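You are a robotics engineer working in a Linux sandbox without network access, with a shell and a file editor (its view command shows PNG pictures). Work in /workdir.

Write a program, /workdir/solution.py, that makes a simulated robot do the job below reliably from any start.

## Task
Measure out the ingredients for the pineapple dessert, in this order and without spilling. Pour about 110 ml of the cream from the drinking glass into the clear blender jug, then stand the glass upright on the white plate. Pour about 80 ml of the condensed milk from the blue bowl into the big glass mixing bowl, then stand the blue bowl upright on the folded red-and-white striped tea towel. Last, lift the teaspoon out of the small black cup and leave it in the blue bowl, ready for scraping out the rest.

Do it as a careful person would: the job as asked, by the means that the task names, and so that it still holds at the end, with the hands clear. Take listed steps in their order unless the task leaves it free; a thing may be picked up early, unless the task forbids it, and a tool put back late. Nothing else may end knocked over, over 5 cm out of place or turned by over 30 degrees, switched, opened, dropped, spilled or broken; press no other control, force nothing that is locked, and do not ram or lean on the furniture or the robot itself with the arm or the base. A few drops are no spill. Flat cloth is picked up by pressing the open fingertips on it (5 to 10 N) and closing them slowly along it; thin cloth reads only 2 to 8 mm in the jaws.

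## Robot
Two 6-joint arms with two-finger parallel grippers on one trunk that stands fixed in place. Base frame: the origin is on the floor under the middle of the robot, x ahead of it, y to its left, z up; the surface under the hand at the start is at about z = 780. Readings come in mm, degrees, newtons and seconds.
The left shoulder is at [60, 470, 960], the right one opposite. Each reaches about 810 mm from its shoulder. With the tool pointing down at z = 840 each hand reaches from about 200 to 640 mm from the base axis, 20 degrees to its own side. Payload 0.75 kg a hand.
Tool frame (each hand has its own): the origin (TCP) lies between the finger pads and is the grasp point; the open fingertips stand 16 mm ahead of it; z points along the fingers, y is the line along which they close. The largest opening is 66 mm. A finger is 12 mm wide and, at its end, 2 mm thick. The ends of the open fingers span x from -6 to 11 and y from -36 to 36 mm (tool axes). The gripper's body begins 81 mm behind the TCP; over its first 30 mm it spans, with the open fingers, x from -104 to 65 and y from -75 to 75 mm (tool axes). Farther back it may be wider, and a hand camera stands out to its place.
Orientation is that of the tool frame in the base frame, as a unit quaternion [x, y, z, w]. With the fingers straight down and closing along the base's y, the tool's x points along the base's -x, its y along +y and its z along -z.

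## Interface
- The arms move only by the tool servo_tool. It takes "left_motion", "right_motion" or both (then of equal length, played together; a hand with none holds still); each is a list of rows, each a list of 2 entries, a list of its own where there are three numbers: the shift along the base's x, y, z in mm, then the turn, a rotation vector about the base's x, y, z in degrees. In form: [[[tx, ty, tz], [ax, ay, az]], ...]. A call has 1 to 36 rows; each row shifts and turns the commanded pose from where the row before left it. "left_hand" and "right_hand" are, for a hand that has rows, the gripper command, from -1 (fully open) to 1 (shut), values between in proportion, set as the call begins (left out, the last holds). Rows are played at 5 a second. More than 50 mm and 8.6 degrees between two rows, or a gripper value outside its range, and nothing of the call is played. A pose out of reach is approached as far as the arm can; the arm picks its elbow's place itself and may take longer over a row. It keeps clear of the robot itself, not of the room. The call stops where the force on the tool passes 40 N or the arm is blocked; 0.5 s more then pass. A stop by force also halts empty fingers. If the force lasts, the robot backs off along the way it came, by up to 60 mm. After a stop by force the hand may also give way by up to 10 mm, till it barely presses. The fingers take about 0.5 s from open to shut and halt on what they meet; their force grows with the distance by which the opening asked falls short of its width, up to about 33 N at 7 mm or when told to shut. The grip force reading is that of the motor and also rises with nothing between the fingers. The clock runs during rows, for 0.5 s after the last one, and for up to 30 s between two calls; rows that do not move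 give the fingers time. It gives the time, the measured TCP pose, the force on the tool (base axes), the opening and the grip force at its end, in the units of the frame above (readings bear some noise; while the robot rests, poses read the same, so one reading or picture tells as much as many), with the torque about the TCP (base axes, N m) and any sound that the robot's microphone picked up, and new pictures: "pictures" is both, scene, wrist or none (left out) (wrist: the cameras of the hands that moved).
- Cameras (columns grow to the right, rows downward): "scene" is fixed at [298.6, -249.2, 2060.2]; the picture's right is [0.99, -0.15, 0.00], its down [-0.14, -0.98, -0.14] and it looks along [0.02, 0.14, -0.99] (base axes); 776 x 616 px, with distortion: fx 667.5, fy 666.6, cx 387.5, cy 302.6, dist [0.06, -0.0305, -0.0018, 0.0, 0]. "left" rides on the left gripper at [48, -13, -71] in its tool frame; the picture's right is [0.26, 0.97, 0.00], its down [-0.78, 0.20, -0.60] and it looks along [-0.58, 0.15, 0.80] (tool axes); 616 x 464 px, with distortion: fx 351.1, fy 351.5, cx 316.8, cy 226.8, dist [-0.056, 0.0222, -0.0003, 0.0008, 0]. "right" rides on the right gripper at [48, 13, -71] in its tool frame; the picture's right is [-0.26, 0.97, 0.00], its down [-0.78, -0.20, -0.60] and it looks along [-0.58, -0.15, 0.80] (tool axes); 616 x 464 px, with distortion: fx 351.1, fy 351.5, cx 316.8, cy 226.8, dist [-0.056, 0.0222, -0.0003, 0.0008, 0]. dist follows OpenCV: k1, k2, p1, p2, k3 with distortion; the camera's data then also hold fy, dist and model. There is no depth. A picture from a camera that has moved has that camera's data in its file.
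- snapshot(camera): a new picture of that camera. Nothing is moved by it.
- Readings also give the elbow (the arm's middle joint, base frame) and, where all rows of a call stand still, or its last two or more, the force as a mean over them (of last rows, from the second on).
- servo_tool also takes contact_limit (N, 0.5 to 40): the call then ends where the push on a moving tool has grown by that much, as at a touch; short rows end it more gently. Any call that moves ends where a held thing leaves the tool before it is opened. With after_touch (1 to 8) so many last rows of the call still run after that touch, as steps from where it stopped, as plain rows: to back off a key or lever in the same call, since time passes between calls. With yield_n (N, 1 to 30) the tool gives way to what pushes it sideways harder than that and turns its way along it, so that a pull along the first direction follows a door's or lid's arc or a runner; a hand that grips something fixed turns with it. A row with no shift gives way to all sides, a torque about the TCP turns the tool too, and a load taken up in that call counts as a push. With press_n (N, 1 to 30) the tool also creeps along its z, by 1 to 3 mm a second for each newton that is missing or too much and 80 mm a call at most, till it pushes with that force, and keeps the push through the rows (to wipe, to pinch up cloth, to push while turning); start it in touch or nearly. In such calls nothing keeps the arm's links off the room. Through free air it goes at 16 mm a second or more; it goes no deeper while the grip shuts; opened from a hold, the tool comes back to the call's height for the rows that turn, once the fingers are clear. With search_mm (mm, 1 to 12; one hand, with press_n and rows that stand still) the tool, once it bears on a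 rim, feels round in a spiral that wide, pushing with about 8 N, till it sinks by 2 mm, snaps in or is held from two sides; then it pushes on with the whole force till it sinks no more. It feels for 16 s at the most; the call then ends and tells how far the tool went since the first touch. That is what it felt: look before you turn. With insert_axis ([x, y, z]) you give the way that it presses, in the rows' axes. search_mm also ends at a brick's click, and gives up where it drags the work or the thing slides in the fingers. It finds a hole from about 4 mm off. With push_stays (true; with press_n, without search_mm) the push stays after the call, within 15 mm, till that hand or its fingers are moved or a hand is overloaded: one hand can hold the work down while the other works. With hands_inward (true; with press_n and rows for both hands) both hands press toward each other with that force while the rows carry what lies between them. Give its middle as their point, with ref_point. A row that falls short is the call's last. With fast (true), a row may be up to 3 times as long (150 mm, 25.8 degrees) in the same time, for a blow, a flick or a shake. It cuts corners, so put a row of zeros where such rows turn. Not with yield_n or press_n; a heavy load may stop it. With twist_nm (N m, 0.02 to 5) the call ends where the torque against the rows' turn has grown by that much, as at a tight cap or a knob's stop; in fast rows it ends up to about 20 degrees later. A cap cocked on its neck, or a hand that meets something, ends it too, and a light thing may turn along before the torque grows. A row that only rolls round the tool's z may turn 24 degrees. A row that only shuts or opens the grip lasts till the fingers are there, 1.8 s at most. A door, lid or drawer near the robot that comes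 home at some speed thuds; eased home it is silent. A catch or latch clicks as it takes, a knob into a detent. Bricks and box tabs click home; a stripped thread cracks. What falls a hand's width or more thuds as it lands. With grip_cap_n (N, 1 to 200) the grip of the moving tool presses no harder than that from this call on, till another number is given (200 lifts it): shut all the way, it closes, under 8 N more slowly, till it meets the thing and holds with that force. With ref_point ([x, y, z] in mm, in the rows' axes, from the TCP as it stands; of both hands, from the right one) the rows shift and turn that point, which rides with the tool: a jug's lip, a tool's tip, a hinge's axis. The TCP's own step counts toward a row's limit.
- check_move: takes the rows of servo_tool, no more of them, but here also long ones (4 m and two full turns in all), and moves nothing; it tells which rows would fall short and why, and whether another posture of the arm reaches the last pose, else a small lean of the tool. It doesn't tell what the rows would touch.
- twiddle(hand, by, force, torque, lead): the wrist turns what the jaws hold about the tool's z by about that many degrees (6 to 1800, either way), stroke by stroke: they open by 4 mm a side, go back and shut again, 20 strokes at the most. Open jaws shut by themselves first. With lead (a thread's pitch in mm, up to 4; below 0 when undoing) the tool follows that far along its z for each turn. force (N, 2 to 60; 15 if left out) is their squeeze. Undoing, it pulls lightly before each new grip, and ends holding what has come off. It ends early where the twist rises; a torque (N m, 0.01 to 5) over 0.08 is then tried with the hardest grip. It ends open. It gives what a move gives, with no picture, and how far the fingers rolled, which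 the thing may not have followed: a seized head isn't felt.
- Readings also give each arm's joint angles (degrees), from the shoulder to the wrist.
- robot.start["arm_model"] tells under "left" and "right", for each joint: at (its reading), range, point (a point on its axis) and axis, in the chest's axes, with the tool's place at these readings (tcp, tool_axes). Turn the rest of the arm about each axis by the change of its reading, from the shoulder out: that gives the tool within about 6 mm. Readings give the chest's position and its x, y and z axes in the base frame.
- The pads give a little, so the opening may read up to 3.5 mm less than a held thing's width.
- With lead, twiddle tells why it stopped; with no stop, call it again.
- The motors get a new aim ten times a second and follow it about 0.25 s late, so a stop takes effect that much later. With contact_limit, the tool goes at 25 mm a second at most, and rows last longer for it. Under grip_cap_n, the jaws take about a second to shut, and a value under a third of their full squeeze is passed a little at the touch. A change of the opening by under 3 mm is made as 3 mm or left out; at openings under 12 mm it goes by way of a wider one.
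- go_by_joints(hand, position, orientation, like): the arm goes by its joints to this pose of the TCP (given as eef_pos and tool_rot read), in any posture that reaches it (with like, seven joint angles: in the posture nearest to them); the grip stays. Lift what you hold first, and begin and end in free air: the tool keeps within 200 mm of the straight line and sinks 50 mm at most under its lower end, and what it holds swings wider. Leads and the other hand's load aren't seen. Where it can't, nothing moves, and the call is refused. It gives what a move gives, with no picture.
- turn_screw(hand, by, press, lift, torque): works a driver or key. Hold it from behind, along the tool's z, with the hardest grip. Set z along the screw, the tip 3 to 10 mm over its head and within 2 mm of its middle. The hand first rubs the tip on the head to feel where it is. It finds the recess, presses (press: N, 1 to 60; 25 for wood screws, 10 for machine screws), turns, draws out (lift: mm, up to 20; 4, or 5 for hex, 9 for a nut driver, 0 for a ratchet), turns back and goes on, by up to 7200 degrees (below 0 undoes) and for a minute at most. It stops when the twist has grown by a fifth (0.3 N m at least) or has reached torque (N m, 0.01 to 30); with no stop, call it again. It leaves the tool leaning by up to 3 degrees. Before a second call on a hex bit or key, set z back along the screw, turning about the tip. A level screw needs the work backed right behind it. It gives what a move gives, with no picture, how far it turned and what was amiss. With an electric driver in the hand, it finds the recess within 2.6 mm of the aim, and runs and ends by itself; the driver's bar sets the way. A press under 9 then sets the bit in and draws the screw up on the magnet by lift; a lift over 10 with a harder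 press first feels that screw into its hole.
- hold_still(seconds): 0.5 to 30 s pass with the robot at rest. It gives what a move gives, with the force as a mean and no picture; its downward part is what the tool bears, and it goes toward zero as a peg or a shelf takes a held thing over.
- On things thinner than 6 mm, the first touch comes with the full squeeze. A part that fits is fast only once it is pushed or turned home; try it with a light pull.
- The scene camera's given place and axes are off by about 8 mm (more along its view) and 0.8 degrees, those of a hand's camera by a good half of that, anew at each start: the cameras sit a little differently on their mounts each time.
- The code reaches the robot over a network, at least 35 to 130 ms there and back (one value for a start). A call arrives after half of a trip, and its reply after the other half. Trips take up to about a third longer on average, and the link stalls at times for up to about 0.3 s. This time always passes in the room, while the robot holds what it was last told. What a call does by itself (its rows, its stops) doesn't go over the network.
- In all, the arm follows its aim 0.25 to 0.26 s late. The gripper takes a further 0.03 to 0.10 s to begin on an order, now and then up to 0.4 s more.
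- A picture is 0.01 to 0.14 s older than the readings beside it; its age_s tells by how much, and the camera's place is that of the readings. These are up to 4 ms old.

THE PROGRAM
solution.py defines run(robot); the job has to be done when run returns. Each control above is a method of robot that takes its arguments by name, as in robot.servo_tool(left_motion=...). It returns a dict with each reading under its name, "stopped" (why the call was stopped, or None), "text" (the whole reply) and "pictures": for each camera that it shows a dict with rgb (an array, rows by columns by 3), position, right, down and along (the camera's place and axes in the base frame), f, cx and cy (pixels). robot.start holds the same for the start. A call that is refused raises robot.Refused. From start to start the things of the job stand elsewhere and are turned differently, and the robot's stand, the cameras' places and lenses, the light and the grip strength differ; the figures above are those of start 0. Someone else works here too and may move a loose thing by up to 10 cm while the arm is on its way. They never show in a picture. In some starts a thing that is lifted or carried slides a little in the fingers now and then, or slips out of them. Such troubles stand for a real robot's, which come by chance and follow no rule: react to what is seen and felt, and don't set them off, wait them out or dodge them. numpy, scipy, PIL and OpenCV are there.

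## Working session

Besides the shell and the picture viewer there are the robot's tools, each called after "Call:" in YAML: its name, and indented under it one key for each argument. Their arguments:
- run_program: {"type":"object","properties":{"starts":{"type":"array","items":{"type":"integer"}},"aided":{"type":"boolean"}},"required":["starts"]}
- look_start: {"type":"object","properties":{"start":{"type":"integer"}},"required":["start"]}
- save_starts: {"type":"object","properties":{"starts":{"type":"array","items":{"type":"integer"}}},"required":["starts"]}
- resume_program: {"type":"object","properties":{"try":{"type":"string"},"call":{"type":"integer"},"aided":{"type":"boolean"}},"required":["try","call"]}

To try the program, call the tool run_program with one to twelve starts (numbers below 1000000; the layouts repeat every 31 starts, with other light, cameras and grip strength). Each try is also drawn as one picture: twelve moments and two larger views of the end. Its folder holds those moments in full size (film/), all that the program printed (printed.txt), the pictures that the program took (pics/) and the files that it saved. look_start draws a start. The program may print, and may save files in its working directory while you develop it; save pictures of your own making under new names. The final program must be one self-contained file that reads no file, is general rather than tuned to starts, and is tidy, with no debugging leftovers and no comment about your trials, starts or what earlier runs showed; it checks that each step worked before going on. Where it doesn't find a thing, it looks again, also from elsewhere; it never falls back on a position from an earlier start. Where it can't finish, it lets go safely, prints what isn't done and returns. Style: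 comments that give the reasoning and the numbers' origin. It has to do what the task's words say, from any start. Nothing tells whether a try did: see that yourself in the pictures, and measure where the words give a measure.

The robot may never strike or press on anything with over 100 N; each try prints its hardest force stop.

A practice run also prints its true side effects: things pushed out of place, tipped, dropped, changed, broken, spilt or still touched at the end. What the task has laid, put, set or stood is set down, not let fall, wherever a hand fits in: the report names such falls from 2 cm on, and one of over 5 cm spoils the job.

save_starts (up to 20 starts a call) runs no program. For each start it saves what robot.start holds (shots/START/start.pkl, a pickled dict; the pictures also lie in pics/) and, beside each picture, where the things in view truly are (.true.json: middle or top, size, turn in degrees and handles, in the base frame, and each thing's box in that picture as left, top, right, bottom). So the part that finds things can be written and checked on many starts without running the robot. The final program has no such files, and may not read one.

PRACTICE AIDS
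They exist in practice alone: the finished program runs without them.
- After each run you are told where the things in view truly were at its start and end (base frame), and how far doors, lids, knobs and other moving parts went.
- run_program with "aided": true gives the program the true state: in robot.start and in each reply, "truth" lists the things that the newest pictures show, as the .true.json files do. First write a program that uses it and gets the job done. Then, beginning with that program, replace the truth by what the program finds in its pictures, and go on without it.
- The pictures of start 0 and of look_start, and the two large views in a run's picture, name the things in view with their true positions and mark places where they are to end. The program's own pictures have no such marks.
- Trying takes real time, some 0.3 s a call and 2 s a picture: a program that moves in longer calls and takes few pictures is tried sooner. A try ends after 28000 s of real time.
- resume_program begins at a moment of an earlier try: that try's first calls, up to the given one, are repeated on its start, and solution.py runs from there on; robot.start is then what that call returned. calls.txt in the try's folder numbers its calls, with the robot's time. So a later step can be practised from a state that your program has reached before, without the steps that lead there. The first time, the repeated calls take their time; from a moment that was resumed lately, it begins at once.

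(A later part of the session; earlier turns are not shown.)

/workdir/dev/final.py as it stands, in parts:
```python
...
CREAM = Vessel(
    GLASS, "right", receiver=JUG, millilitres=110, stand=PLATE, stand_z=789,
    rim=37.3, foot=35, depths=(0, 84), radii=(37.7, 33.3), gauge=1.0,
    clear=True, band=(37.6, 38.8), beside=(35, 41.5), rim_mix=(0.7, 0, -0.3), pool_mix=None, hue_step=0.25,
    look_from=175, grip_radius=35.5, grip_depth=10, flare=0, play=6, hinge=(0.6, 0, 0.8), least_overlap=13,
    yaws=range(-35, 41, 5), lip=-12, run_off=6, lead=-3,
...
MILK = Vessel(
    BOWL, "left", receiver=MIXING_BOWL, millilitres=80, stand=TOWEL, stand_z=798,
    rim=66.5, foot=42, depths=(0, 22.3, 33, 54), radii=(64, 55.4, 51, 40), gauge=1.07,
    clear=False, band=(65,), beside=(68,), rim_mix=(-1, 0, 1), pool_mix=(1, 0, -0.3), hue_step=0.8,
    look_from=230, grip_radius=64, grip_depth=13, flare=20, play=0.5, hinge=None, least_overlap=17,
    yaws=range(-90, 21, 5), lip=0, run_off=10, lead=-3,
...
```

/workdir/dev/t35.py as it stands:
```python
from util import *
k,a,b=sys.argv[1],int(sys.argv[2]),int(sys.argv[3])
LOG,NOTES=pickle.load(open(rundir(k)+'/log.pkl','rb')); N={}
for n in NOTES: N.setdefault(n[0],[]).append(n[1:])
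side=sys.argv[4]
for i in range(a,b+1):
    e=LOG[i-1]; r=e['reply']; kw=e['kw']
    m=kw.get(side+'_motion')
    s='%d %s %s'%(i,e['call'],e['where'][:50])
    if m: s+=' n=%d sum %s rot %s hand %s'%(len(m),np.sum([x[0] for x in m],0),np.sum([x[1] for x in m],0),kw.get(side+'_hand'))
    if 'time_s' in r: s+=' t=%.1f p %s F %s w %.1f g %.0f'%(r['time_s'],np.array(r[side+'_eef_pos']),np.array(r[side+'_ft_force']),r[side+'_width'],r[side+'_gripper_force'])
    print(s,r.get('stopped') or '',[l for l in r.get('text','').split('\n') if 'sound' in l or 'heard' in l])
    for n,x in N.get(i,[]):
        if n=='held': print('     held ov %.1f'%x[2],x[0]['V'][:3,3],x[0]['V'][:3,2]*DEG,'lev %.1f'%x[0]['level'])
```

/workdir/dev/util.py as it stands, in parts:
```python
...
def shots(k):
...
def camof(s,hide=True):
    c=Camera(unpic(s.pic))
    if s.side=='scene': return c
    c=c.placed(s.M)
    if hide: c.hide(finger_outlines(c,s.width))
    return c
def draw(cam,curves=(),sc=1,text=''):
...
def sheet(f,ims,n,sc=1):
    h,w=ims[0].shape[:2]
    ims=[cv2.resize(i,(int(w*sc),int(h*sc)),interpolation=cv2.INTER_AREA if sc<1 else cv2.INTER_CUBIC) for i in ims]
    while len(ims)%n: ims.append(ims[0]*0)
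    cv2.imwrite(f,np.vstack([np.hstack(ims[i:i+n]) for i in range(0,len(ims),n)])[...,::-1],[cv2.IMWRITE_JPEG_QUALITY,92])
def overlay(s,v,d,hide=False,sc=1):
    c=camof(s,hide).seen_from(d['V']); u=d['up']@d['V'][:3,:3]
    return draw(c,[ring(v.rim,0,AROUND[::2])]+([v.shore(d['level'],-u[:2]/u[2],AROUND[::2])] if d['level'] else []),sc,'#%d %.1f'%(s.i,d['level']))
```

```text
#631 standing p [-37.3   8.5 143.9] ax [ 30.8  19.8 -44.1] lev 30.18 up [ 30.8  19.8 -44.1] share 1.00 0.99 172.08
#633 standing p [-38.2  10.7 142. ] ax [ 31.   19.5 -44. ] lev 30.13 up [ 31.   19.5 -44. ] share 1.00 0.95 172.57
#633 RESULT blue bowl 78.28 78.20
#636 spot tea towel [244.1 100.7 798. ] 0.52 on_stand
#636 best grip the blue bowl 30.60 -55
#640 standing p [-35.4  58.6  55.5] ax [ 30.9  19.4 -44.2] lev 0.00 up [ 30.9  19.4 -44.2] share 0.98 0.00 516.35
#642 standing p [-21.8  60.7  31. ] ax [ 31.   19.4 -44.1] lev 0.00 up [ 31.   19.4 -44.1] share 0.98 0.00 516.35
#645 standing p [-4.2 61.   6.2] ax [ 31.1  19.3 -44.1] lev 0.00 up [ 31.1  19.3 -44.1] share 0.82 0.00 516.35
#650 held p [-5.4 59.  10. ] ax [ 29.3  21.1 -44.4] lev 30.19 up [ 31.3  19.8 -43.7] share 0.83 1.00 172.03 23.70
#652 spot blender jug [ 434.3  -74.4 1001. ] 0.55 hover
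#652 spot white plate [ 312.4 -288.7  800. ] 0.96 hover
#652 spot mixing bowl [445.  379.1 881. ] 0.31 hover
#652 spot mixing bowl [462.3 312.1 881. ] 1.00 hover
#652 spot tea towel [246.9  25.2 798. ] 0.08 hover
#652 spot black cup [604.1  98.4 836. ] 0.88 hover
#652 spot saucepan [759.4 130.2 878. ] 1.00 hover
#652 best set down the blue bowl 24.61 -80
#655 spot tea towel [356.4 103.2 798. ] 0.12 hover
#655 best uncover the tea towel 23.25 [ 95.  164.5  70. ]
#658 spot tea towel [289.  105.5 798. ] 0.64 survey
#658 best set down the blue bowl 26.29 -55
#662 spot tea towel [248.2  28.4 798. ] 0.09 hover
#662 best uncover the tea towel 23.25 [ 95.  164.5  70. ]
#666 spot tea towel [288.1 102.1 798. ] 0.65 survey
#670 held p [-5.3 59.  10.3] ax [ 29.1  21.1 -44.7] lev 30.39 up [ 29.5  21.4 -44.2] share 0.86 1.00 170.15 23.43
Stopped: too many attempts with the blue bowl.
#689 spot blue bowl [288.2 104.9 860.5] 1.00 recover
Not done: pouring the condensed milk into the mixing bowl and standing the blue bowl on the towel.
Not done: leaving the teaspoon in the blue bowl.

start 86: the program ran to its end; ended at 651 s after 262 calls; force stops 0; side effects: none; picture: runs/031_start86/film.png
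truly, at the start (base frame, mm): drinking glass middle [537.0, -234.0, 826.0], turned -166.0 degrees; blender jug middle [430.0, -60.0, 891.0], turned -90.0 degrees; side plate middle [327.0, -337.0, 790.0], turned 17.0 degrees; blue bowl middle [460.0, 110.0, 811.0], turned -90.0 degrees; glass mixing bowl middle [460.0, 310.0, 830.0], turned -90.0 degrees; folded tea towel middle [290.0, 100.0, 788.0], turned -90.0 degrees; teaspoon middle [592.0, 124.0, 834.0], turned -75.0 degrees; filler cap middle [320.0, 700.0, 801.0], turned -90.0 degrees; blender lid middle [320.0, 700.0, 792.0], turned -90.0 degrees
truly, at the end (base frame, mm): drinking glass middle [330.0, -341.0, 832.0], turned -148.0 degrees; blender jug middle [430.0, -60.0, 891.0], turned -90.0 degrees; side plate middle [327.0, -337.0, 790.0], turned 17.0 degrees; blue bowl middle [290.0, 99.0, 827.0], turned -106.0 degrees; glass mixing bowl middle [460.0, 310.0, 830.0], turned -90.0 degrees; folded tea towel middle [290.0, 100.0, 788.0], turned -90.0 degrees; teaspoon middle [295.0, 136.0, 842.0], turned -102.0 degrees; filler cap middle [320.0, 700.0, 801.0], turned -90.0 degrees; blender lid middle [320.0, 700.0, 792.0], turned -90.0 degrees
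truly, parts that move: blender speed dial turns from 0 (shut) to 135 (open) degrees: 0 at the start, 0 to 0 on the way, 0 at the end; jug safety pin slides from 0 (shut) to 5 (open) mm: -0 at the start, -0 to -0 on the way, -0 at the end; pulse button slides from 0 (shut) to 3 (open) mm: -0 at the start, -0 to -0 on the way, -0 at the end
8.00 -35
#170 before 35.08 lead -2.89
#181 held p [-3.7 59.9 12. ] ax [ 30.2  18.8 -44.9] lev 30.35 up [ 31.5  19.5 -43.7] share 0.77 1.00 170.49 20.85
#181 stage 29.39 poured 35.05 short 0.03 lead -1.77
#182 spot blender jug [ 424.5  -84.3 1001. ] 0.76 hover
#182 spot white plate [ 323.  -341.7  800. ] 0.99 hover
#182 spot mixing bowl [513.2 307.5 881. ] 0.32 hover
#182 spot mixing bowl [452.  304.1 881. ] 0.69 hover
#182 spot tea towel [283.1  94.8 798. ] 0.66 hover
#182 spot black cup [591.4  90.8 836. ] 0.83 hover
#182 spot saucepan [748.1 121.2 878. ] 0.61 hover
#182 best set down the blue bowl 26.06 -60
#186 spot tea towel [344.1  96.2 798. ] 0.15 hover
#186 best uncover the tea towel 23.67 [-95.  164.5   0. ]
#188 spot tea towel [286.1  95.2 798. ] 0.63 survey
#193 held p [-3.7 59.8 11.8] ax [ 29.9  19.1 -45. ] lev 30.33 up [ 30.5  19.5 -44.4] share 0.77 1.00 170.67 21.23
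#210 best grip the blue bowl 22.29 -55
#212 standing p [-56.6  23.6 197.3] ax [ 30.9  19.  -44.3] lev 0.00 up [ 30.9  19.  -44.3] share 1.00 0.00 516.35
#215 standing p [-38.4  10.4 145.8] ax [ 31.1  19.7 -43.9] lev 29.99 up [ 31.1  19.7 -43.9] share 1.00 0.98 173.87
#217 standing p [-38.7  11.5 144.7] ax [ 31.2  19.6 -43.9] lev 29.97 up [ 31.2  19.6 -43.9] share 1.00 0.99 173.98
#217 RESULT blue bowl 79.97 78.26
#220 spot tea towel [308.7  95.8 798. ] 0.49 on_stand
Poured 78 ml from the blue bowl.
#222 spot black cup [591.1  91.5 836. ] 0.93 survey
#223 spot saucepan [748.1 120.2 878. ] 0.61 find
#223 spot mixing bowl [333.3 198.  881. ] 0.29 find
#223 spot mixing bowl [452.6 304.7 881. ] 1.00 find
#223 spot blender jug [ 424.5  -84.3 1001. ] 0.75 find
#224 spoon 1.00 [573.3 170.  881. ] [-7.6 43.2 36.8]
#224 best grip the teaspoon 20.24 
#227 spoon 1.00 [583.8 174.5 881. ] [-7.6 43.2 36.8]
#230 spoon 1.00 [581.3 173.6 884.8] [-10.1  42.7  36.8]
#234 spoon 1.00 [581.6 175.4 883.5] [-7.  43.3 36.8]
#237 spoon 1.00 [577.3 173.7 882.4] [-10.   42.7  36.8]
#240 best lay down the teaspoon 31.27 [80 36]
#244 standing p [ 12.  -12.8 122.2] ax [ 28.5   2.1 -49.7] lev 0.00 up [ 28.5   2.1 -49.7] share 0.96 0.00 516.35
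#249 standing p [35.3 -0.9 93.6] ax [ 28.1   2.4 -49.9] lev 0.00 up [ 28.1   2.4 -49.9] share 0.96 0.00 516.35
#252 standing p [46.7  4.3 71.5] ax [ 28.4   1.2 -49.8] lev 0.00 up [ 28.4   1.2 -49.8] share 0.93 0.00 516.35
#258 best grip the blue bowl 23.93 -55
#261 standing p [-44.  15. 137.] ax [ 30.5  19.  -44.6] lev 0.00 up [ 30.5  19.  -44.6] share 0.97 0.00 516.35
Done.

start 87: the program ran to its end; ended at 855 s after 323 calls; force stops 0; side effects: none; picture: runs/031_start87/film.png
truly, at the start (base frame, mm): drinking glass middle [556.0, -368.0, 826.0], turned -55.0 degrees; blender jug middle [359.0, -128.0, 891.0], turned -156.0 degrees; side plate middle [298.0, -367.0, 790.0], turned 174.0 degrees; blue bowl middle [460.0, 110.0, 811.0], turned -90.0 degrees; glass mixing bowl middle [471.0, 325.0, 830.0], turned 0.0 degrees; folded tea towel middle [290.0, 100.0, 788.0], turned -90.0 degrees; teaspoon middle [592.0, 124.0, 834.0], turned -75.0 degrees; filler cap middle [320.0, 700.0, 801.0], turned -90.0 degrees; blender lid middle [320.0, 700.0, 792.0], turned -90.0 degrees
truly, at the end (base frame, mm): drinking glass middle [302.0, -364.0, 832.0], turned 3.0 degrees; blender jug middle [359.0, -128.0, 891.0], turned -156.0 degrees; side plate middle [298.0, -367.0, 790.0], turned 174.0 degrees; blue bowl middle [289.0, 101.0, 827.0], turned -78.0 degrees; glass mixing bowl middle [471.0, 325.0, 830.0], turned 0.0 degrees; folded tea towel middle [290.0, 100.0, 788.0], turned -90.0 degrees; teaspoon middle [330.0, 116.0, 845.0], turned -156.0 degrees; filler cap middle [320.0, 700.0, 801.0], turned -90.0 degrees; blender lid middle [320.0, 700.0, 792.0], turned -90.0 degrees; kitchen scale tare button middle [504.0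, 715.0, 799.0], slid to -0.0 (shut 0.0, open 2.0); whisk middle [610.0, 635.0, 807.0], turned 2.0 degrees
truly, parts that move: kitchen scale tare button slides from 0 (shut) to 2 (open) mm: -0 at the start, -0 to -0 on the way, -0 at the end; blender speed dial turns from 0 (shut) to 135 (open) degrees: 0 at the start, 0 to 0 on the way, 0 at the end; jug safety pin slides from 0 (shut) to 5 (open) mm: -0 at the start, -0 to -0 on the way, -0 at the end; pulse button slides from 0 (shut) to 3 (open) mm: -0 at the start, -0 to -0 on the way, -0 at the end
[-3.6 59.4 14.8] ax [ 27.8  20.2 -45.8] lev 30.47 up [ 28.5  20.6 -45.3] share 1.00 1.00 169.44 20.20
#244 stage 31.28 poured 12.86 short 0.22 lead -3.56
#245 spot blender jug [ 345.4 -127.1 1001. ] 0.56 hover
#245 spot white plate [ 300.8 -357.9  800. ] 1.00 hover
#245 spot mixing bowl [492.8 353.4 881. ] 0.33 hover
#245 spot mixing bowl [477.5 332.1 881. ] 0.91 hover
#245 spot tea towel [295.9 107.4 798. ] 0.62 hover
#245 spot black cup [602.9 101.6 836. ] 0.85 hover
#245 spot saucepan [760.4 129.3 878. ] 0.76 hover
#245 best set down the blue bowl 26.29 -45
#249 spot tea towel [344.8 108.9 798. ] 0.24 hover
#249 best uncover the tea towel 24.78 [-70.  121.2  70. ]
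#254 spot tea towel [296.8 107.9 798. ] 0.61 survey
#258 held p [-2.6 60.1 15.9] ax [ 26.8  18.6 -47.1] lev 30.29 up [ 28.   20.  -45.8] share 1.00 1.00 171.06 18.36
#272 best grip the blue bowl 33.52 -55
#274 standing p [-44.4  23.5 180.4] ax [ 31.6  16.9 -44.7] lev 0.00 up [ 31.6  16.9 -44.7] share 1.00 0.00 516.35
#277 standing p [-28.2   7.5 132.7] ax [ 30.7  19.  -44.5] lev 30.19 up [ 30.7  19.  -44.5] share 1.00 0.95 171.97
#279 standing p [-30.1   6.2 131.3] ax [ 30.9  19.5 -44.1] lev 30.21 up [ 30.9  19.5 -44.1] share 1.00 1.00 171.82
#279 RESULT blue bowl 79.78 78.55
#282 spot tea towel [319.9 107.9 798. ] 0.44 on_stand
Poured 79 ml from the blue bowl.
#284 spot black cup [602.9 101.6 836. ] 0.92 survey
#285 spot saucepan [760.  129.6 878. ] 0.74 find
#285 spot mixing bowl [492.6 419.9 881. ] 0.27 find
#285 spot mixing bowl [475.9 332.2 881. ] 1.00 find
#285 spot blender jug [ 346.  -127.7 1001. ] 0.55 find
#286 spoon 1.00 [585.  182.1 881. ] [-7.6 43.2 36.8]
#286 best grip the teaspoon 27.31 
#289 spoon 1.00 [579.  180.6 881. ] [-7.6 43.2 36.8]
#293 spoon 1.00 [576.8 182.5 873.9] [-6.8 43.4 36.8]
#296 spoon 1.00 [581.3 180.  870.5] [-3.4 43.8 36.8]
#298 spoon 1.00 [582.6 177.8 872.3] [-3.5 43.8 36.8]
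#300 spoon 1.00 [582.2 178.2 874.8] [-3.7 43.7 36.8]
#303 best lay down the teaspoon 43.51 [20 32]
#309 standing p [ 24.4  17.  129.7] ax [ 28.1 -12.  -48.5] lev 0.00 up [ 28.1 -12.  -48.5] share 0.96 0.00 516.35
#311 standing p [43.4  0.9 93.1] ax [ 27.9 -11.5 -48.7] lev 0.00 up [ 27.9 -11.5 -48.7] share 0.93 0.00 516.35
#313 standing p [57.5 -4.7 68.6] ax [ 28.  -11.3 -48.7] lev 0.00 up [ 28.  -11.3 -48.7] share 0.91 0.00 516.35
#319 best grip the blue bowl 22.05 -55
#322 standing p [-16.7  24.3 120.9] ax [ 31.7  17.8 -44.3] lev 0.00 up [ 31.7  17.8 -44.3] share 0.96 0.00 516.35
Done.

start 88: the program ran to its end; ended at 725 s after 295 calls; force stops 0; side effects: none; picture: runs/031_start88/film.png
truly, at the start (base frame, mm): drinking glass middle [503.0, -388.0, 826.0], turned -162.0 degrees; blender jug middle [430.0, -60.0, 891.0], turned -90.0 degrees; side plate middle [299.0, -342.0, 790.0], turned -108.0 degrees; blue bowl middle [460.0, 110.0, 811.0], turned -90.0 degrees; glass mixing bowl middle [499.0, 341.0, 830.0], turned 6.0 degrees; folded tea towel middle [290.0, 100.0, 788.0], turned -90.0 degrees; teaspoon middle [592.0, 124.0, 834.0], turned -75.0 degrees; filler cap middle [320.0, 700.0, 801.0], turned -90.0 degrees; blender lid middle [320.0, 700.0, 792.0], turned -90.0 degrees
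truly, at the end (base frame, mm): drinking glass middle [306.0, -336.0, 832.0], turned -123.0 degrees; blender jug middle [430.0, -60.0, 891.0], turned -90.0 degrees; side plate middle [299.0, -342.0, 790.0], turned -109.0 degrees; blue bowl middle [279.0, 100.0, 827.0], turned -101.0 degrees; glass mixing bowl middle [499.0, 341.0, 830.0], turned 6.0 degrees; folded tea towel middle [290.0, 100.0, 788.0], turned -90.0 degrees; teaspoon middle [309.0, 114.0, 841.0], turned -152.0 degrees; filler cap middle [320.0, 700.0, 801.0], turned -90.0 degrees; blender lid middle [320.0, 700.0, 792.0], turned -90.0 degrees; kitchen scale tare button middle [504.0, 715.0, 799.0], slid to -0.0 (shut 0.0, open 2.0); whisk middle [610.0, 635.0, 807.0], turned 2.0 degrees
truly, parts that move: kitchen scale tare button slides from 0 (shut) to 2 (open) mm: -0 at the start, -0 to -0 on the way, -0 at the end; blender speed dial turns from 0 (shut) to 135 (open) degrees: 0 at the start, 0 to 0 on the way, 0 at the end; jug safety pin slides from 0 (shut) to 5 (open) mm: -0 at the start, -0 to -0 on the way, -0 at the end; pulse button slides from 0 (shut) to 3 (open) mm: -0 at the start, -0 to -0 on the way, -0 at the end
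 survey
#199 held p [-3.3 59.9 11.2] ax [ 30.6  18.9 -44.6] lev 29.68 up [ 30.9  19.8 -44. ] share 1.00 1.00 176.65 21.80
#217 best grip the blue bowl 21.76 -55
#219 standing p [-50.4  18.2 194.1] ax [ 30.7  19.2 -44.4] lev 0.00 up [ 30.7  19.2 -44.4] share 1.00 0.00 516.35
#222 standing p [-28.7  11.7 144. ] ax [ 30.4  19.9 -44.3] lev 29.27 up [ 30.4  19.9 -44.3] share 1.00 1.00 180.50
#224 standing p [-30.1  11.8 143. ] ax [ 30.8  19.9 -44. ] lev 29.24 up [ 30.8  19.9 -44. ] share 1.00 0.99 180.71
#224 RESULT blue bowl 74.90 72.56
#227 spot tea towel [310.9 107.3 798. ] 0.45 on_stand
Poured 73 ml from the blue bowl.
#229 spot black cup [597.8 102.1 836. ] 0.90 survey
#230 spot saucepan [755.6 129.7 878. ] 0.83 find
#230 spot mixing bowl [524.4 474.  881. ] 0.34 find
#230 spot mixing bowl [498.6 346.1 881. ] 0.90 find
#230 spot blender jug [ 427.6  -70.6 1001. ] 0.76 find
#231 spoon 1.00 [580.  184.6 881. ] [-7.6 43.2 36.8]
#231 best grip the teaspoon 28.19 
#234 spoon 1.00 [581.5 174.1 881. ] [-7.6 43.2 36.8]
#236 spoon 1.00 [581.7 175.9 886.8] [-6.4 43.4 36.8]
#239 spoon 1.00 [578.2 175.2 888.1] [-9.4 42.9 36.8]
#242 spoon 1.00 [578.1 176.6 885.9] [-9.5 42.8 36.8]
#244 spoon 1.00 [577.5 179.6 879.2] [-9.5 42.8 36.8]
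#249 spoon 1.00 [578.1 177.2 882.6] [-9.5 42.8 36.8]
Trying again: the teaspoon is no longer where it was.
#254 spot black cup [597.6 102.2 836. ] 0.91 survey
#255 spot saucepan [755.6 130.2 878. ] 0.82 find
#255 spot mixing bowl [523.7 473.6 881. ] 0.32 find
#255 spot mixing bowl [497.8 346.5 881. ] 0.92 find
#255 spot blender jug [ 428.2  -71.3 1001. ] 0.74 find
#256 spoon 1.00 [579.8 184.7 881. ] [-7.6 43.2 36.8]
#256 best grip the teaspoon 28.20 
#259 spoon 1.00 [581.3 174.2 881. ] [-7.6 43.2 36.8]
#264 spoon 1.00 [578.5 175.7 887.3] [-9.4 42.9 36.8]
#267 spoon 1.00 [581.3 175.6 887. ] [-6.5 43.4 36.8]
#270 spoon 1.00 [578.3 175.4 885.8] [-9.5 42.9 36.8]
#273 spoon 1.00 [581.2 176.9 883.3] [-6.6 43.4 36.8]
#276 best lay down the teaspoon 40.00 [30 36]
#280 standing p [ 30.   -3.7 127. ] ax [ 21.6  -9.4 -52.2] lev 0.00 up [ 21.6  -9.4 -52.2] share 0.94 0.00 516.35
#283 standing p [42.5  3.  90.8] ax [ 21.4  -9.1 -52.4] lev 0.00 up [ 21.4  -9.1 -52.4] share 0.95 0.00 516.35
#285 standing p [52.7 -3.3 66.3] ax [ 21.2  -8.2 -52.6] lev 0.00 up [ 21.2  -8.2 -52.6] share 0.94 0.00 516.35
#291 best grip the blue bowl 28.43 -60
#294 standing p [-26.6   1.3 147.9] ax [ 30.7  19.2 -44.4] lev 0.00 up [ 30.7  19.2 -44.4] share 0.98 0.00 516.35
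Done.

start 89: the program ran to its end; ended at 943 s after 344 calls; force stops 0; side effects: none; picture: runs/031_start89/film.png
truly, at the start (base frame, mm): drinking glass middle [552.0, -245.0, 826.0], turned -11.0 degrees; blender jug middle [406.0, -97.0, 891.0], turned 179.0 degrees; side plate middle [315.0, -353.0, 790.0], turned -175.0 degrees; blue bowl middle [460.0, 110.0, 811.0], turned -90.0 degrees; glass mixing bowl middle [472.0, 337.0, 830.0], turned -87.0 degrees; folded tea towel middle [290.0, 100.0, 788.0], turned -90.0 degrees; teaspoon middle [592.0, 124.0, 834.0], turned -75.0 degrees; filler cap middle [320.0, 700.0, 801.0], turned -90.0 degrees; blender lid middle [320.0, 700.0, 792.0], turned -90.0 degrees
truly, at the end (base frame, mm): drinking glass middle [316.0, -345.0, 832.0], turned 10.0 degrees; blender jug middle [406.0, -97.0, 891.0], turned 179.0 degrees; side plate middle [315.0, -353.0, 790.0], turned -175.0 degrees; blue bowl middle [276.0, 99.0, 827.0], turned -90.0 degrees; glass mixing bowl middle [472.0, 337.0, 830.0], turned -87.0 degrees; folded tea towel middle [290.0, 100.0, 788.0], turned -90.0 degrees; teaspoon middle [304.0, 116.0, 841.0], turned -168.0 degrees; filler cap middle [320.0, 700.0, 801.0], turned -90.0 degrees; blender lid middle [320.0, 700.0, 792.0], turned -90.0 degrees; kitchen scale tare button middle [504.0, 715.0, 799.0], slid to -0.0 (shut 0.0, open 2.0); whisk middle [610.0, 635.0, 807.0], turned 2.0 degrees
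truly, parts that move: kitchen scale tare button slides from 0 (shut) to 2 (open) mm: -0 at the start, -0 to -0 on the way, -0 at the end; blender speed dial turns from 0 (shut) to 135 (open) degrees: 0 at the start, 0 to 0 on the way, 0 at the end; pulse button slides from 0 (shut) to 3 (open) mm: -0 at the start, -0 to -0 on the way, -0 at the end
9.20 poured 27.58 short 4.22 lead -1.81
#262 spot blender jug [ 384.8  -76.9 1001. ] 0.66 hover
#262 spot white plate [ 312.9 -331.1  800. ] 0.94 hover
#262 spot mixing bowl [463.1 337.6 881. ] 0.34 hover
#262 spot mixing bowl [474.3 355.8 881. ] 0.60 hover
#262 spot tea towel [284.  120.6 798. ] 0.65 hover
#262 spot black cup [601.6 110.9 836. ] 0.82 hover
#262 spot saucepan [756.7 139.9 878. ] 0.99 hover
#262 best set down the blue bowl 26.09 -55
#266 spot tea towel [292.2  32.  798. ] 0.10 hover
#266 best uncover the tea towel 23.67 [  0. 190.   0.]
#268 spot tea towel [283.5 124.4 798. ] 0.66 survey
#273 held p [-4.2 59.6 13.3] ax [ 28.9  20.  -45.2] lev 30.13 up [ 28.3  20.6 -45.4] share 1.00 1.00 172.58 20.76
#291 best grip the blue bowl 22.27 -55
#293 standing p [-53.4  16.9 182.2] ax [ 30.9  19.5 -44.1] lev 0.00 up [ 30.9  19.5 -44.1] share 1.00 0.00 516.35
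#296 standing p [-30.1  10.1 143.6] ax [ 29.6  21.5 -44.1] lev 29.73 up [ 29.6  21.5 -44.1] share 1.00 1.00 176.17
#298 standing p [-32.6  15.  138.2] ax [ 31.3  18.9 -44.1] lev 29.75 up [ 31.3  18.9 -44.1] share 1.00 1.00 176.05
#298 RESULT blue bowl 75.78 74.21
#301 spot tea towel [241.9 119.8 798. ] 0.39 on_stand
Poured 74 ml from the blue bowl.
#303 spot black cup [599.9 112.2 836. ] 0.88 survey
#304 spot saucepan [756.7 139.9 878. ] 0.99 find
#304 spot mixing bowl [480.9 351.8 881. ] 0.33 find
#304 spot mixing bowl [474.2 354.5 881. ] 0.98 find
#304 spot blender jug [ 384.8  -76.4 1001. ] 0.65 find
#305 spoon 1.00 [579.2 190.  881. ] [-13.6  41.7  36.8]
#305 best grip the teaspoon 28.54 
#308 spoon 1.00 [574.7 172.  881. ] [-4.6 43.7 36.8]
#310 spoon 1.00 [574.4 174.1 890.8] [-5.1 43.6 36.8]
#312 spoon 1.00 [576.5 177.8 890.2] [-5.5 43.5 36.8]
#315 spoon 1.00 [580.4 175.9 888. ] [-5.9 43.5 36.8]
#318 spoon 1.00 [580.5 176.8 885.2] [-6.1 43.5 36.8]
#321 best lay down the teaspoon 44.00 [20 32]
#326 standing p [ 40.4 -10.5 116.2] ax [ 22.4 -10.  -51.8] lev 0.00 up [ 22.4 -10.  -51.8] share 0.98 0.00 516.35
#329 standing p [ 31.2  11.4 127.4] ax [ 21.8 -10.4 -52. ] lev 0.00 up [ 21.8 -10.4 -52. ] share 0.98 0.00 516.35
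#332 standing p [39.1  2.4 89.5] ax [ 22.1  -9.6 -52. ] lev 0.00 up [ 22.1  -9.6 -52. ] share 0.98 0.00 516.35
#334 standing p [52.3 -1.8 66. ] ax [ 22.1  -9.8 -51.9] lev 0.00 up [ 22.1  -9.8 -51.9] share 1.00 0.00 516.35
#340 best grip the blue bowl 42.81 -65
#343 standing p [-27.3  -3.8 150.9] ax [ 31.6  17.4 -44.5] lev 0.00 up [ 31.6  17.4 -44.5] share 0.98 0.00 516.35
Done.

start 90: the program ran to its end; ended at 760 s after 277 calls; force stops 0; side effects: none; picture: runs/031_start90/film.png
truly, at the start (base frame, mm): drinking glass middle [611.0, -284.0, 826.0], turned -45.0 degrees; blender jug middle [414.0, -104.0, 891.0], turned -3.0 degrees; side plate middle [404.0, -325.0, 790.0], turned 165.0 degrees; blue bowl middle [460.0, 110.0, 811.0], turned -90.0 degrees; glass mixing bowl middle [460.0, 310.0, 830.0], turned -90.0 degrees; folded tea towel middle [290.0, 100.0, 788.0], turned -90.0 degrees; teaspoon middle [592.0, 124.0, 834.0], turned -75.0 degrees; filler cap middle [320.0, 700.0, 801.0], turned -90.0 degrees; blender lid middle [320.0, 700.0, 792.0], turned -90.0 degrees
truly, at the end (base frame, mm): drinking glass middle [408.0, -327.0, 832.0], turned -1.0 degrees; blender jug middle [414.0, -104.0, 891.0], turned -3.0 degrees; side plate middle [404.0, -325.0, 790.0], turned 165.0 degrees; blue bowl middle [287.0, 91.0, 827.0], turned -101.0 degrees; glass mixing bowl middle [460.0, 310.0, 830.0], turned -90.0 degrees; folded tea towel middle [290.0, 100.0, 788.0], turned -90.0 degrees; teaspoon middle [315.0, 98.0, 840.0], turned -170.0 degrees; filler cap middle [320.0, 700.0, 801.0], turned -90.0 degrees; blender lid middle [320.0, 700.0, 792.0], turned -90.0 degrees; kitchen scale tare button middle [504.0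, 715.0, 799.0], slid to -0.0 (shut 0.0, open 2.0); whisk middle [610.0, 635.0, 807.0], turned 2.0 degrees
truly, parts that move: kitchen scale tare button slides from 0 (shut) to 2 (open) mm: -0 at the start, -0 to -0 on the way, -0 at the end; jug safety pin slides from 0 (shut) to 5 (open) mm: -0 at the start, -0 to -0 on the way, -0 at the end; blender speed dial turns from 0 (shut) to 135 (open) degrees: 0 at the start, 0 to 0 on the way, 0 at the end; pulse button slides from 0 (shut) to 3 (open) mm: -0 at the start, -0 to -0 on the way, -0 at the end
e 27.76 poured 24.58 short -1.82 lead 0.03
#195 spot blender jug [ 427.1  -94.3 1001. ] 0.88 hover
#195 spot white plate [ 394.8 -311.8  800. ] 1.00 hover
#195 spot mixing bowl [329.6 240.5 881. ] 0.40 hover
#195 spot mixing bowl [451.4 315.6 881. ] 0.88 hover
#195 spot tea towel [283.4 106.2 798. ] 0.65 hover
#195 spot black cup [588.7 101.9 836. ] 0.87 hover
#195 spot saucepan [745.3 129.6 878. ] 0.98 hover
#195 best set down the blue bowl 26.25 -55
#199 spot tea towel [338.7  82.9 798. ] 0.19 hover
#199 best uncover the tea towel 24.78 [  0. 140.  70.]
#204 spot tea towel [282.3 108.9 798. ] 0.68 survey
#208 held p [-3.3 60.  12.8] ax [ 29.1  18.8 -45.6] lev 30.56 up [ 29.8  18.5 -45.3] share 0.70 1.00 168.59 20.50
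#228 best grip the blue bowl 17.65 -55
#230 standing p [-65.   17.9 189.1] ax [ 30.3  19.6 -44.5] lev 0.00 up [ 30.3  19.6 -44.5] share 1.00 0.00 516.35
#232 standing p [-34.1   7.2 147.6] ax [ 30.2  20.8 -44. ] lev 30.24 up [ 30.2  20.8 -44. ] share 1.00 0.93 171.53
#234 standing p [-38.2   9.2 139.2] ax [ 30.9  19.8 -44. ] lev 30.29 up [ 30.9  19.8 -44. ] share 1.00 0.96 171.04
#234 RESULT blue bowl 81.82 80.59
#237 spot tea towel [306.7 107.  798. ] 0.50 on_stand
Poured 81 ml from the blue bowl.
#239 spot black cup [588.6 102.4 836. ] 0.92 survey
#240 spot saucepan [744.3 129.6 878. ] 0.98 find
#240 spot mixing bowl [378.9 208.6 881. ] 0.31 find
#240 spot mixing bowl [453.4 314.  881. ] 0.96 find
#240 spot blender jug [ 426.1  -94.3 1001. ] 0.86 find
#241 spoon 1.00 [570.7 182.9 881. ] [-7.6 43.2 36.8]
#241 best grip the teaspoon 20.76 
#244 spoon 1.00 [575.2 166.4 881. ] [-4.6 43.7 36.8]
#246 spoon 1.00 [578.9 169.2 896.6] [-2.7 43.8 36.8]
#248 spoon 1.00 [583.7 173.8 899.4] [ 0.2 43.9 36.8]
#251 spoon 1.00 [582.9 176.9 897. ] [-2.9 43.8 36.8]
#253 spoon 1.00 [586.5 176.6 891.9] [ 0.  43.9 36.8]
#256 best lay down the teaspoon 36.88 [10 36]
#260 standing p [ 26.6 -12.3 107.4] ax [ 24.2  -1.4 -51.9] lev 0.00 up [ 24.2  -1.4 -51.9] share 0.94 0.00 516.35
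#263 standing p [ 17.4   0.6 131.2] ax [ 23.3  -1.3 -52.3] lev 0.00 up [ 23.3  -1.3 -52.3] share 0.93 0.00 516.35
#266 standing p [28.2 -3.5 92.4] ax [ 23.7  -0.8 -52.1] lev 0.00 up [ 23.7  -0.8 -52.1] share 0.89 0.00 516.35
#268 standing p [40.9  0.7 68.7] ax [ 23.7  -0.3 -52.2] lev 0.00 up [ 23.7  -0.3 -52.2] share 0.90 0.00 516.35
#273 best grip the blue bowl 40.95 -60
#276 standing p [-44.5  -4.2 153.9] ax [ 30.7  18.2 -44.8] lev 0.00 up [ 30.7  18.2 -44.8] share 0.98 0.00 516.35
Done.

start 91: the program ran to its end; ended at 724 s after 283 calls; force stops 0; side effects: none; picture: runs/031_start91/film.png
truly, at the start (base frame, mm): drinking glass middle [544.0, -337.0, 826.0], turned 166.0 degrees; blender jug middle [436.0, -92.0, 891.0], turned 180.0 degrees; side plate middle [328.0, -385.0, 790.0], turned 90.0 degrees; blue bowl middle [460.0, 110.0, 811.0], turned -90.0 degrees; glass mixing bowl middle [501.0, 340.0, 830.0], turned -89.0 degrees; folded tea towel middle [290.0, 100.0, 788.0], turned -90.0 degrees; teaspoon middle [592.0, 124.0, 834.0], turned -75.0 degrees; filler cap middle [320.0, 700.0, 801.0], turned -90.0 degrees; blender lid middle [320.0, 700.0, 792.0], turned -90.0 degrees
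truly, at the end (base frame, mm): drinking glass middle [324.0, -384.0, 832.0], turned -161.0 degrees; blender jug middle [436.0, -92.0, 891.0], turned 180.0 degrees; side plate middle [328.0, -385.0, 790.0], turned 90.0 degrees; blue bowl middle [285.0, 96.0, 827.0], turned -91.0 degrees; glass mixing bowl middle [501.0, 340.0, 830.0], turned -89.0 degrees; folded tea towel middle [290.0, 100.0, 788.0], turned -90.0 degrees; teaspoon middle [319.0, 112.0, 842.0], turned -156.0 degrees; filler cap middle [320.0, 700.0, 801.0], turned -90.0 degrees; blender lid middle [320.0, 700.0, 792.0], turned -90.0 degrees; kitchen scale tare button middle [504.0, 715.0, 799.0], slid to -0.0 (shut 0.0, open 2.0); whisk middle [610.0, 635.0, 807.0], turned 2.0 degrees
truly, parts that move: kitchen scale tare button slides from 0 (shut) to 2 (open) mm: -0 at the start, -0 to -0 on the way, -0 at the end; blender speed dial turns from 0 (shut) to 135 (open) degrees: 0 at the start, 0 to 0 on the way, 0 at the end; pulse button slides from 0 (shut) to 3 (open) mm: -0 at the start, -0 to -0 on the way, -0 at the end
8.00 -25
#192 before 45.86 lead -3.80
#203 held p [-5.5 58.8 13.1] ax [ 29.6  21.5 -44.1] lev 30.38 up [ 29.4  22.4 -43.8] share 0.98 0.98 170.21 21.41
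#203 stage 30.36 poured 45.52 short 0.34 lead -2.71
#204 spot blender jug [ 419.8  -90.3 1001. ] 0.52 hover
#204 spot white plate [ 334.9 -386.4  800. ] 0.91 hover
#204 spot mixing bowl [497.2 318.9 881. ] 0.39 hover
#204 spot mixing bowl [496.  337.3 881. ] 0.60 hover
#204 spot tea towel [285.   99.2 798. ] 0.65 hover
#204 spot black cup [604.4  95.9 836. ] 0.75 hover
#204 spot saucepan [759.8 125.7 878. ] 1.00 hover
#204 best set down the blue bowl 26.29 -55
#208 spot tea towel [249.8  31.4 798. ] 0.13 hover
#208 best uncover the tea towel 24.78 [ 70.  121.2  70. ]
#212 spot tea towel [281.5 101.6 798. ] 0.67 survey
#216 held p [-5.4 58.9 13. ] ax [ 29.4  21.5 -44.2] lev 30.17 up [ 29.4  21.5 -44.2] share 1.00 1.00 172.18 21.56
#232 best grip the blue bowl 27.00 -55
#234 standing p [-48.5  24.8 185.8] ax [ 30.7  18.7 -44.6] lev 0.00 up [ 30.7  18.7 -44.6] share 1.00 0.00 516.35
#237 standing p [-25.7   9.1 134.2] ax [ 31.   19.2 -44.2] lev 30.06 up [ 31.   19.2 -44.2] share 1.00 0.95 173.21
#239 standing p [-25.9  11.4 130.4] ax [ 31.   19.4 -44.1] lev 30.05 up [ 31.   19.4 -44.1] share 1.00 0.95 173.26
#239 RESULT blue bowl 79.66 78.15
#242 spot tea towel [266.2  97.8 798. ] 0.55 on_stand
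Poured 78 ml from the blue bowl.
#244 spot black cup [603.7  96.2 836. ] 0.84 survey
#245 spot saucepan [760.8 125.7 878. ] 0.99 find
#245 spot mixing bowl [523.8 464.4 881. ] 0.33 find
#245 spot mixing bowl [498.6 336.5 881. ] 0.85 find
#245 spot blender jug [ 419.   -89.9 1001. ] 0.52 find
#246 spoon 1.00 [581.1 176.  881. ] [-13.6  41.7  36.8]
#246 best grip the teaspoon 28.33 
#249 spoon 1.00 [578.1 180.5 881. ] [-4.6 43.7 36.8]
#252 spoon 1.00 [578.  178.8 879.2] [-5.3 43.6 36.8]
#256 spoon 1.00 [581.3 177.9 877. ] [-2.4 43.8 36.8]
#260 spoon 1.00 [579.1 177.9 878.2] [-5.3 43.6 36.8]
#263 best lay down the teaspoon 45.66 [20 28]
#269 standing p [ 19.4  16.8 124.4] ax [ 31.  -11.1 -46.9] lev 0.00 up [ 31.  -11.1 -46.9] share 0.97 0.00 516.35
#271 standing p [48.3  0.6 91. ] ax [ 31.4 -10.6 -46.7] lev 0.00 up [ 31.4 -10.6 -46.7] share 1.00 0.00 516.35
#273 standing p [64.  -5.  68.9] ax [ 30.7 -10.1 -47.3] lev 0.00 up [ 30.7 -10.1 -47.3] share 1.00 0.00 516.35
#279 best grip the blue bowl 21.53 -55
#282 standing p [-28.4  21.  132.7] ax [ 30.4  19.3 -44.6] lev 0.00 up [ 30.4  19.3 -44.6] share 0.97 0.00 516.35
Done.
```

```bash
cd /workdir; for k in 94 96 100 105 109 85 86 87 88 89 90 91; do echo == $k $(grep -E "Trying|STOPPED|Poured|Done|Not|RESULT" runs/031_start$k/printed.txt | cut -c1-110 | sed 's/Trying again//' | uniq | head -14| tr '\n' '|'); done; grep -n -E "held|best|Trying|STOPPED|sound" runs/031_start109/printed.txt | sed -n 14,40p | cut -c1-180
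```

```text
== 94 #120 RESULT drinking glass 107.71 104.85|Poured 105 ml from the drinking glass.|#221 RESULT blue bowl 74.02 72.10|Poured 72 ml from the blue bowl.|Done.|
== 96 #158 RESULT drinking glass 107.64 110.66|Poured 111 ml from the drinking glass.|#260 RESULT blue bowl 85.80 85.24|Poured 85 ml from the blue bowl.|Done.|
== 100 #133 RESULT drinking glass 106.69 107.18|Poured 107 ml from the drinking glass.|#241 RESULT blue bowl 81.92 80.82|Poured 81 ml from the blue bowl.|Done.|
== 105 #111 RESULT drinking glass 103.23 107.24|Poured 107 ml from the drinking glass.|#217 RESULT blue bowl 88.47 88.59|Poured 89 ml from the blue bowl.|Done.|
== 109 #124 RESULT drinking glass 105.57 106.58|Poured 107 ml from the drinking glass.|: cannot see how the blue bowl hangs.|#203 RESULT blue bowl 0.00 0.19|: cannot make out the blue bowl.|#226 RESULT blue bowl 0.19 0.24|: cannot see how the blue bowl hangs.|#313 RESULT blue bowl 0.24 44.68|#330 STOPPED stopped in row 9 (left hand): the held thing left the tool; the commanded pose is now the measure|: the load slipped out of the left hand.|: cannot read the level in the blue bowl.|Not done: pouring the condensed milk into the mixing bowl and standing the blue bowl on the towel.|Not done: leaving the teaspoon in the blue bowl.|
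== 85 #155 RESULT drinking glass 102.90 103.30|Poured 103 ml from the drinking glass.|#261 RESULT blue bowl 82.52 80.36|#324 RESULT blue bowl 80.36 79.36|#384 RESULT blue bowl 79.36 78.80|#444 RESULT blue bowl 78.80 78.64|#508 RESULT blue bowl 78.64 78.62|#570 RESULT blue bowl 78.62 78.28|#633 RESULT blue bowl 78.28 78.20|Not done: pouring the condensed milk into the mixing bowl and standing the blue bowl on the towel.|Not done: leaving the teaspoon in the blue bowl.|
== 86 #121 RESULT drinking glass 108.52 108.52|Poured 109 ml from the drinking glass.|#217 RESULT blue bowl 79.97 78.26|Poured 78 ml from the blue bowl.|Done.|
== 87 : the drinking glass has slid too far out of the fingers.|#62 RESULT drinking glass 0.00 -0.07|#176 RESULT drinking glass 105.47 107.67|Poured 108 ml from the drinking glass.|#279 RESULT blue bowl 79.78 78.55|Poured 79 ml from the blue bowl.|Done.|
== 88 #127 RESULT drinking glass 105.03 110.90|Poured 111 ml from the drinking glass.|#224 RESULT blue bowl 74.90 72.56|Poured 73 ml from the blue bowl.|: the teaspoon is no longer where it was.|Done.|
== 89 : cannot see how the drinking glass hangs.|#143 RESULT drinking glass 79.61 106.20|#193 RESULT drinking glass 106.20 107.53|Poured 108 ml from the drinking glass.|#298 RESULT blue bowl 75.78 74.21|Poured 74 ml from the blue bowl.|Done.|
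== 90 #126 RESULT drinking glass 105.03 107.17|Poured 107 ml from the drinking glass.|#234 RESULT blue bowl 81.82 80.59|Poured 81 ml from the blue bowl.|Done.|
== 91 #145 RESULT drinking glass 104.70 106.36|Poured 106 ml from the drinking glass.|#239 RESULT blue bowl 79.66 78.15|Poured 78 ml from the blue bowl.|Done.|
64:#101 held p [ 5.4 36.7 -6.3] ax [ 13.8   1.8 -55.6] lev 67.31 up [ 14.1   2.8 -55.5] share 0.81 0.94 59.69 24.03
65:#117 best grip the drinking glass 48.00 -5
76:#128 best grip the blue bowl 26.45 -45
81:#140 best grip the blue bowl 26.41 -45
85:#147 best grip the blue bowl 26.42 -45
89:#161 held p [-1.2 60.6 12.2] ax [ 29.3  17.  -46.2] lev 21.65 up [ 31.1  18.3 -44.5] share 0.20 0.98 255.49 20.42
90:#164 held p [-3.3 60.4 14.1] ax [ 26.9  17.8 -47.3] lev 19.78 up [ 30.8  19.  -44.4] share 0.20 1.00 275.13 18.80
91:#167 held p [-2.1 60.4 12.6] ax [ 28.9  17.7 -46.2] lev 21.46 up [ 30.7  19.2 -44.4] share 0.23 1.00 257.41 20.36
92:#170 held p [-1.2 60.3 11.2] ax [ 30.8  17.9 -44.9] lev 23.08 up [ 31.   19.4 -44.1] share 0.33 1.00 240.72 21.92
93:Trying again: cannot see how the blue bowl hangs.
94:#170 best set down the blue bowl 22.79 -45
95:#175 held p [-3.9 59.7 15.4] ax [ 27.3  19.5 -46.5] lev 22.49 up [ 30.6  19.5 -44.3] share 0.47 1.00 246.71 18.89
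97:#196 best grip the blue bowl 26.38 -45
102:#203 best grip the blue bowl 22.69 -45
106:Trying again: cannot make out the blue bowl.
108:#219 best grip the blue bowl 24.64 -45
113:#226 best grip the blue bowl 22.70 -45
117:#240 held p [-3.3 59.8 10.4] ax [ 30.3  19.2 -44.7] lev 22.96 up [ 30.9  18.8 -44.4] share 0.43 1.00 241.98 22.69
124:#242 best tilt the blue bowl 48.00 -30
127:#247 held p [-3.6 59.8 10.9] ax [ 30.   19.3 -44.8] lev 22.94 up [ 29.7  18.2 -45.4] share 0.50 1.00 242.15 22.20
130:#248 best tilt the blue bowl 48.00 -30
132:#261 held p [-3.7 59.8 13.4] ax [ 27.8  19.2 -46.3] lev 26.93 up [ 30.8  18.2 -44.7] share 0.33 1.00 202.59 20.36
133:#264 held p [-3.6 59.8 13.6] ax [ 27.7  19.1 -46.4] lev 26.95 up [ 30.7  18.1 -44.8] share 0.33 1.00 202.42 20.08
134:#267 held p [-3.6 59.8 13.3] ax [ 27.7  19.1 -46.4] lev 26.87 up [ 30.6  18.1 -44.9] share 0.37 1.00 203.13 20.38
135:#270 held p [-3.5 59.8 13.3] ax [ 27.7  19.2 -46.3] lev 27.00 up [ 31.   18.6 -44.5] share 0.33 1.00 201.88 20.50
136:Trying again: cannot see how the blue bowl hangs.
137:#270 best set down the blue bowl 22.67 -40
```

View /workdir/runs/031_start109/film.png

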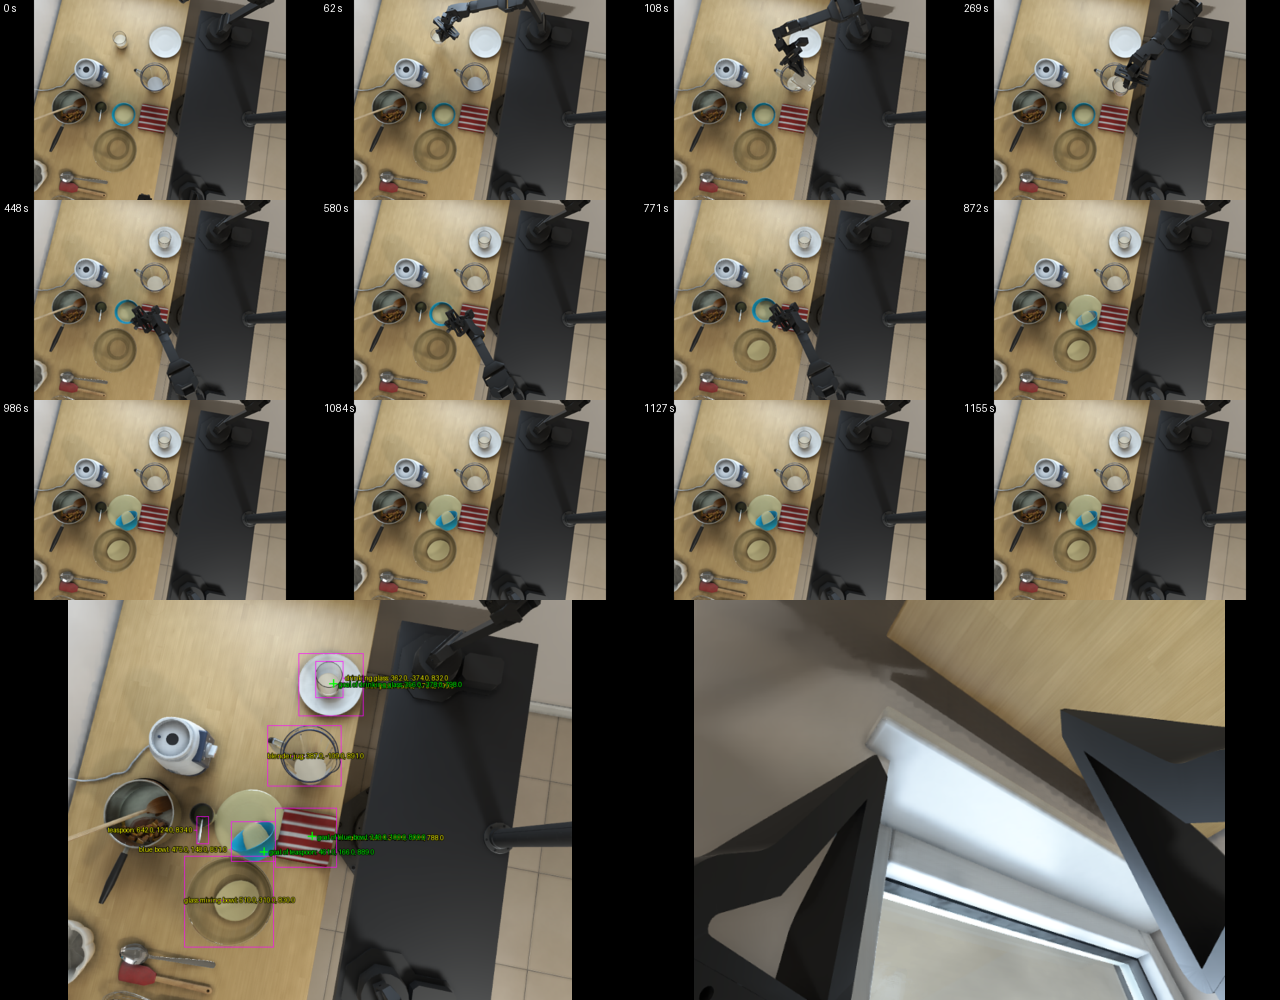

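```bash
cd /workdir/dev; cat > t44.py <<'E'
from util import *
k=sys.argv[1]; ids=[int(x) for x in sys.argv[2:]]
ims=[]
for s in shots(k):
    if s.i in ids and s.side!='scene':
        for n,a in s.notes:
            if n in('held','standing'): ims.append(overlay(s,MILK if s.side=='left' else CREAM,a[0])); ims.append(draw(camof(s,False)))
sheet('s.jpg',ims,2)
E
python3 t44.py 031_start109 161 261; python3 t35.py 031_start109 314 331 left | cut -c1-230
```

```text
314 servo_tool play<travel<pick n=4 sum [ -4.4   0.  -17.6] rot [ 1.4  1.9 -0.3] hand -1.0 t=828.5 p [436.7 127.6 966.1] F [-0.2  0.8  2.5] w 65.8 g 0  []
315 servo_tool play<follow<reach<close_in<pick n=10 sum [ 21.1  55.6 -92.7] rot [ 0.4 -0.6  0. ] hand 0.0 t=831.1 p [457.2 181.3 873.5] F [ 3.  -3.6  5.4] w 32.8 g 0  []
316 snapshot look<sight_standing<<lambda><close_in<pick  []
317 servo_tool play<follow<reach<close_in<pick n=3 sum [ 12.1   1.2 -21.9] rot [-0.1 -0.5  0.2] hand 0.0 t=832.9 p [466.9 186.3 849.4] F [-7.1  5.1  4.3] w 32.8 g 0  []
318 servo_tool play<follow<reach<close_in<pick n=2 sum [ 2.4 -3.8  2.2] rot [-0.4 -0.3  0.4] hand 0.0 t=834.0 p [470.  183.8 850.4] F [-10.5  12.7   2. ] w 32.8 g 0  []
319 snapshot look<sight_standing<<lambda><close_in<pick  []
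320 servo_tool play<follow<reach<close_in<pick n=4 sum [  7.9  -7.5 -26.8] rot [ 0.   0.1 -0.3] hand 0.0 t=836.0 p [475.1 176.7 823.6] F [-11.1  11.    3.8] w 32.8 g 0  []
321 servo_tool play<follow<reach<close_in<pick n=2 sum [ 2.8 -0.4 -0. ] rot [-0.2 -0.3  0. ] hand 0.0 t=837.0 p [479.2 175.3 823.7] F [-11.    9.5   4.1] w 32.8 g 0  []
322 snapshot look<sight_standing<<lambda><close_in<pick  []
323 servo_tool play<shut_on<pick n=6 sum [0. 0. 0.] rot [-0. -0.  0.] hand 1.0 t=839.7 p [480.3 174.7 824.2] F [-7.6  6.9  4.4] w 4.3 g 32  []
324 servo_tool play<follow<reach<arrive<bring<pick n=9 sum [-3.   1.2 35.8] rot [ 0.1  0.2 -0.3] hand None t=842.1 p [474.7 180.5 835.1] F [  5.3  -3.8 -12.5] w 4.2 g 33  []
325 servo_tool play<follow<reach<arrive<bring<pick n=6 sum [ 2.6 -4.6 24.9] rot [-1.8 -1.7  0.2] hand None t=843.9 p [477.  175.8 859.2] F [  0.7   1.3 -11.5] w 4.3 g 33  []
326 hold_still wait<check_hold<check_hold<pick t=849.5 p [477.9 174.2 862.1] F [  2.4  -1.5 -10.1] w 4.3 g 33  []
327 snapshot look<check_hold<check_hold<pick  []
     held ov 20.1 [-7.1 59.3 13.4] [ 26.7  20.5 -46.4] lev 24.8
328 servo_tool play<follow<reach<arrive<bring<pick n=7 sum [-1.6  2.5  7.9] rot [-4.3  1.9 -2.2] hand None t=852.0 p [477.  173.9 871.3] F [ 14.  -14.9  -7.9] w 4.3 g 33  []
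329 snapshot scene<hover<pour  []
330 servo_tool play<follow<reach<carry<carry<hover<pour n=14 sum [-90.    0.   95.6] rot [-0. -0. -0.] hand None t=855.5 p [422.3 171.8 946.8] F [ 0.1  1.8 -0.3] w 0.0 g 26 stopped in row 9 (left hand): the held thing left the too
331 servo_tool play<release<withdraw<recover n=3 sum [0. 0. 0.] rot [-0.  0.  0.] hand 0.3939393939393939 t=856.9 p [421.9 171.6 946.6] F [-4.6  5.5 -1.6] w 20.0 g 0  []
```

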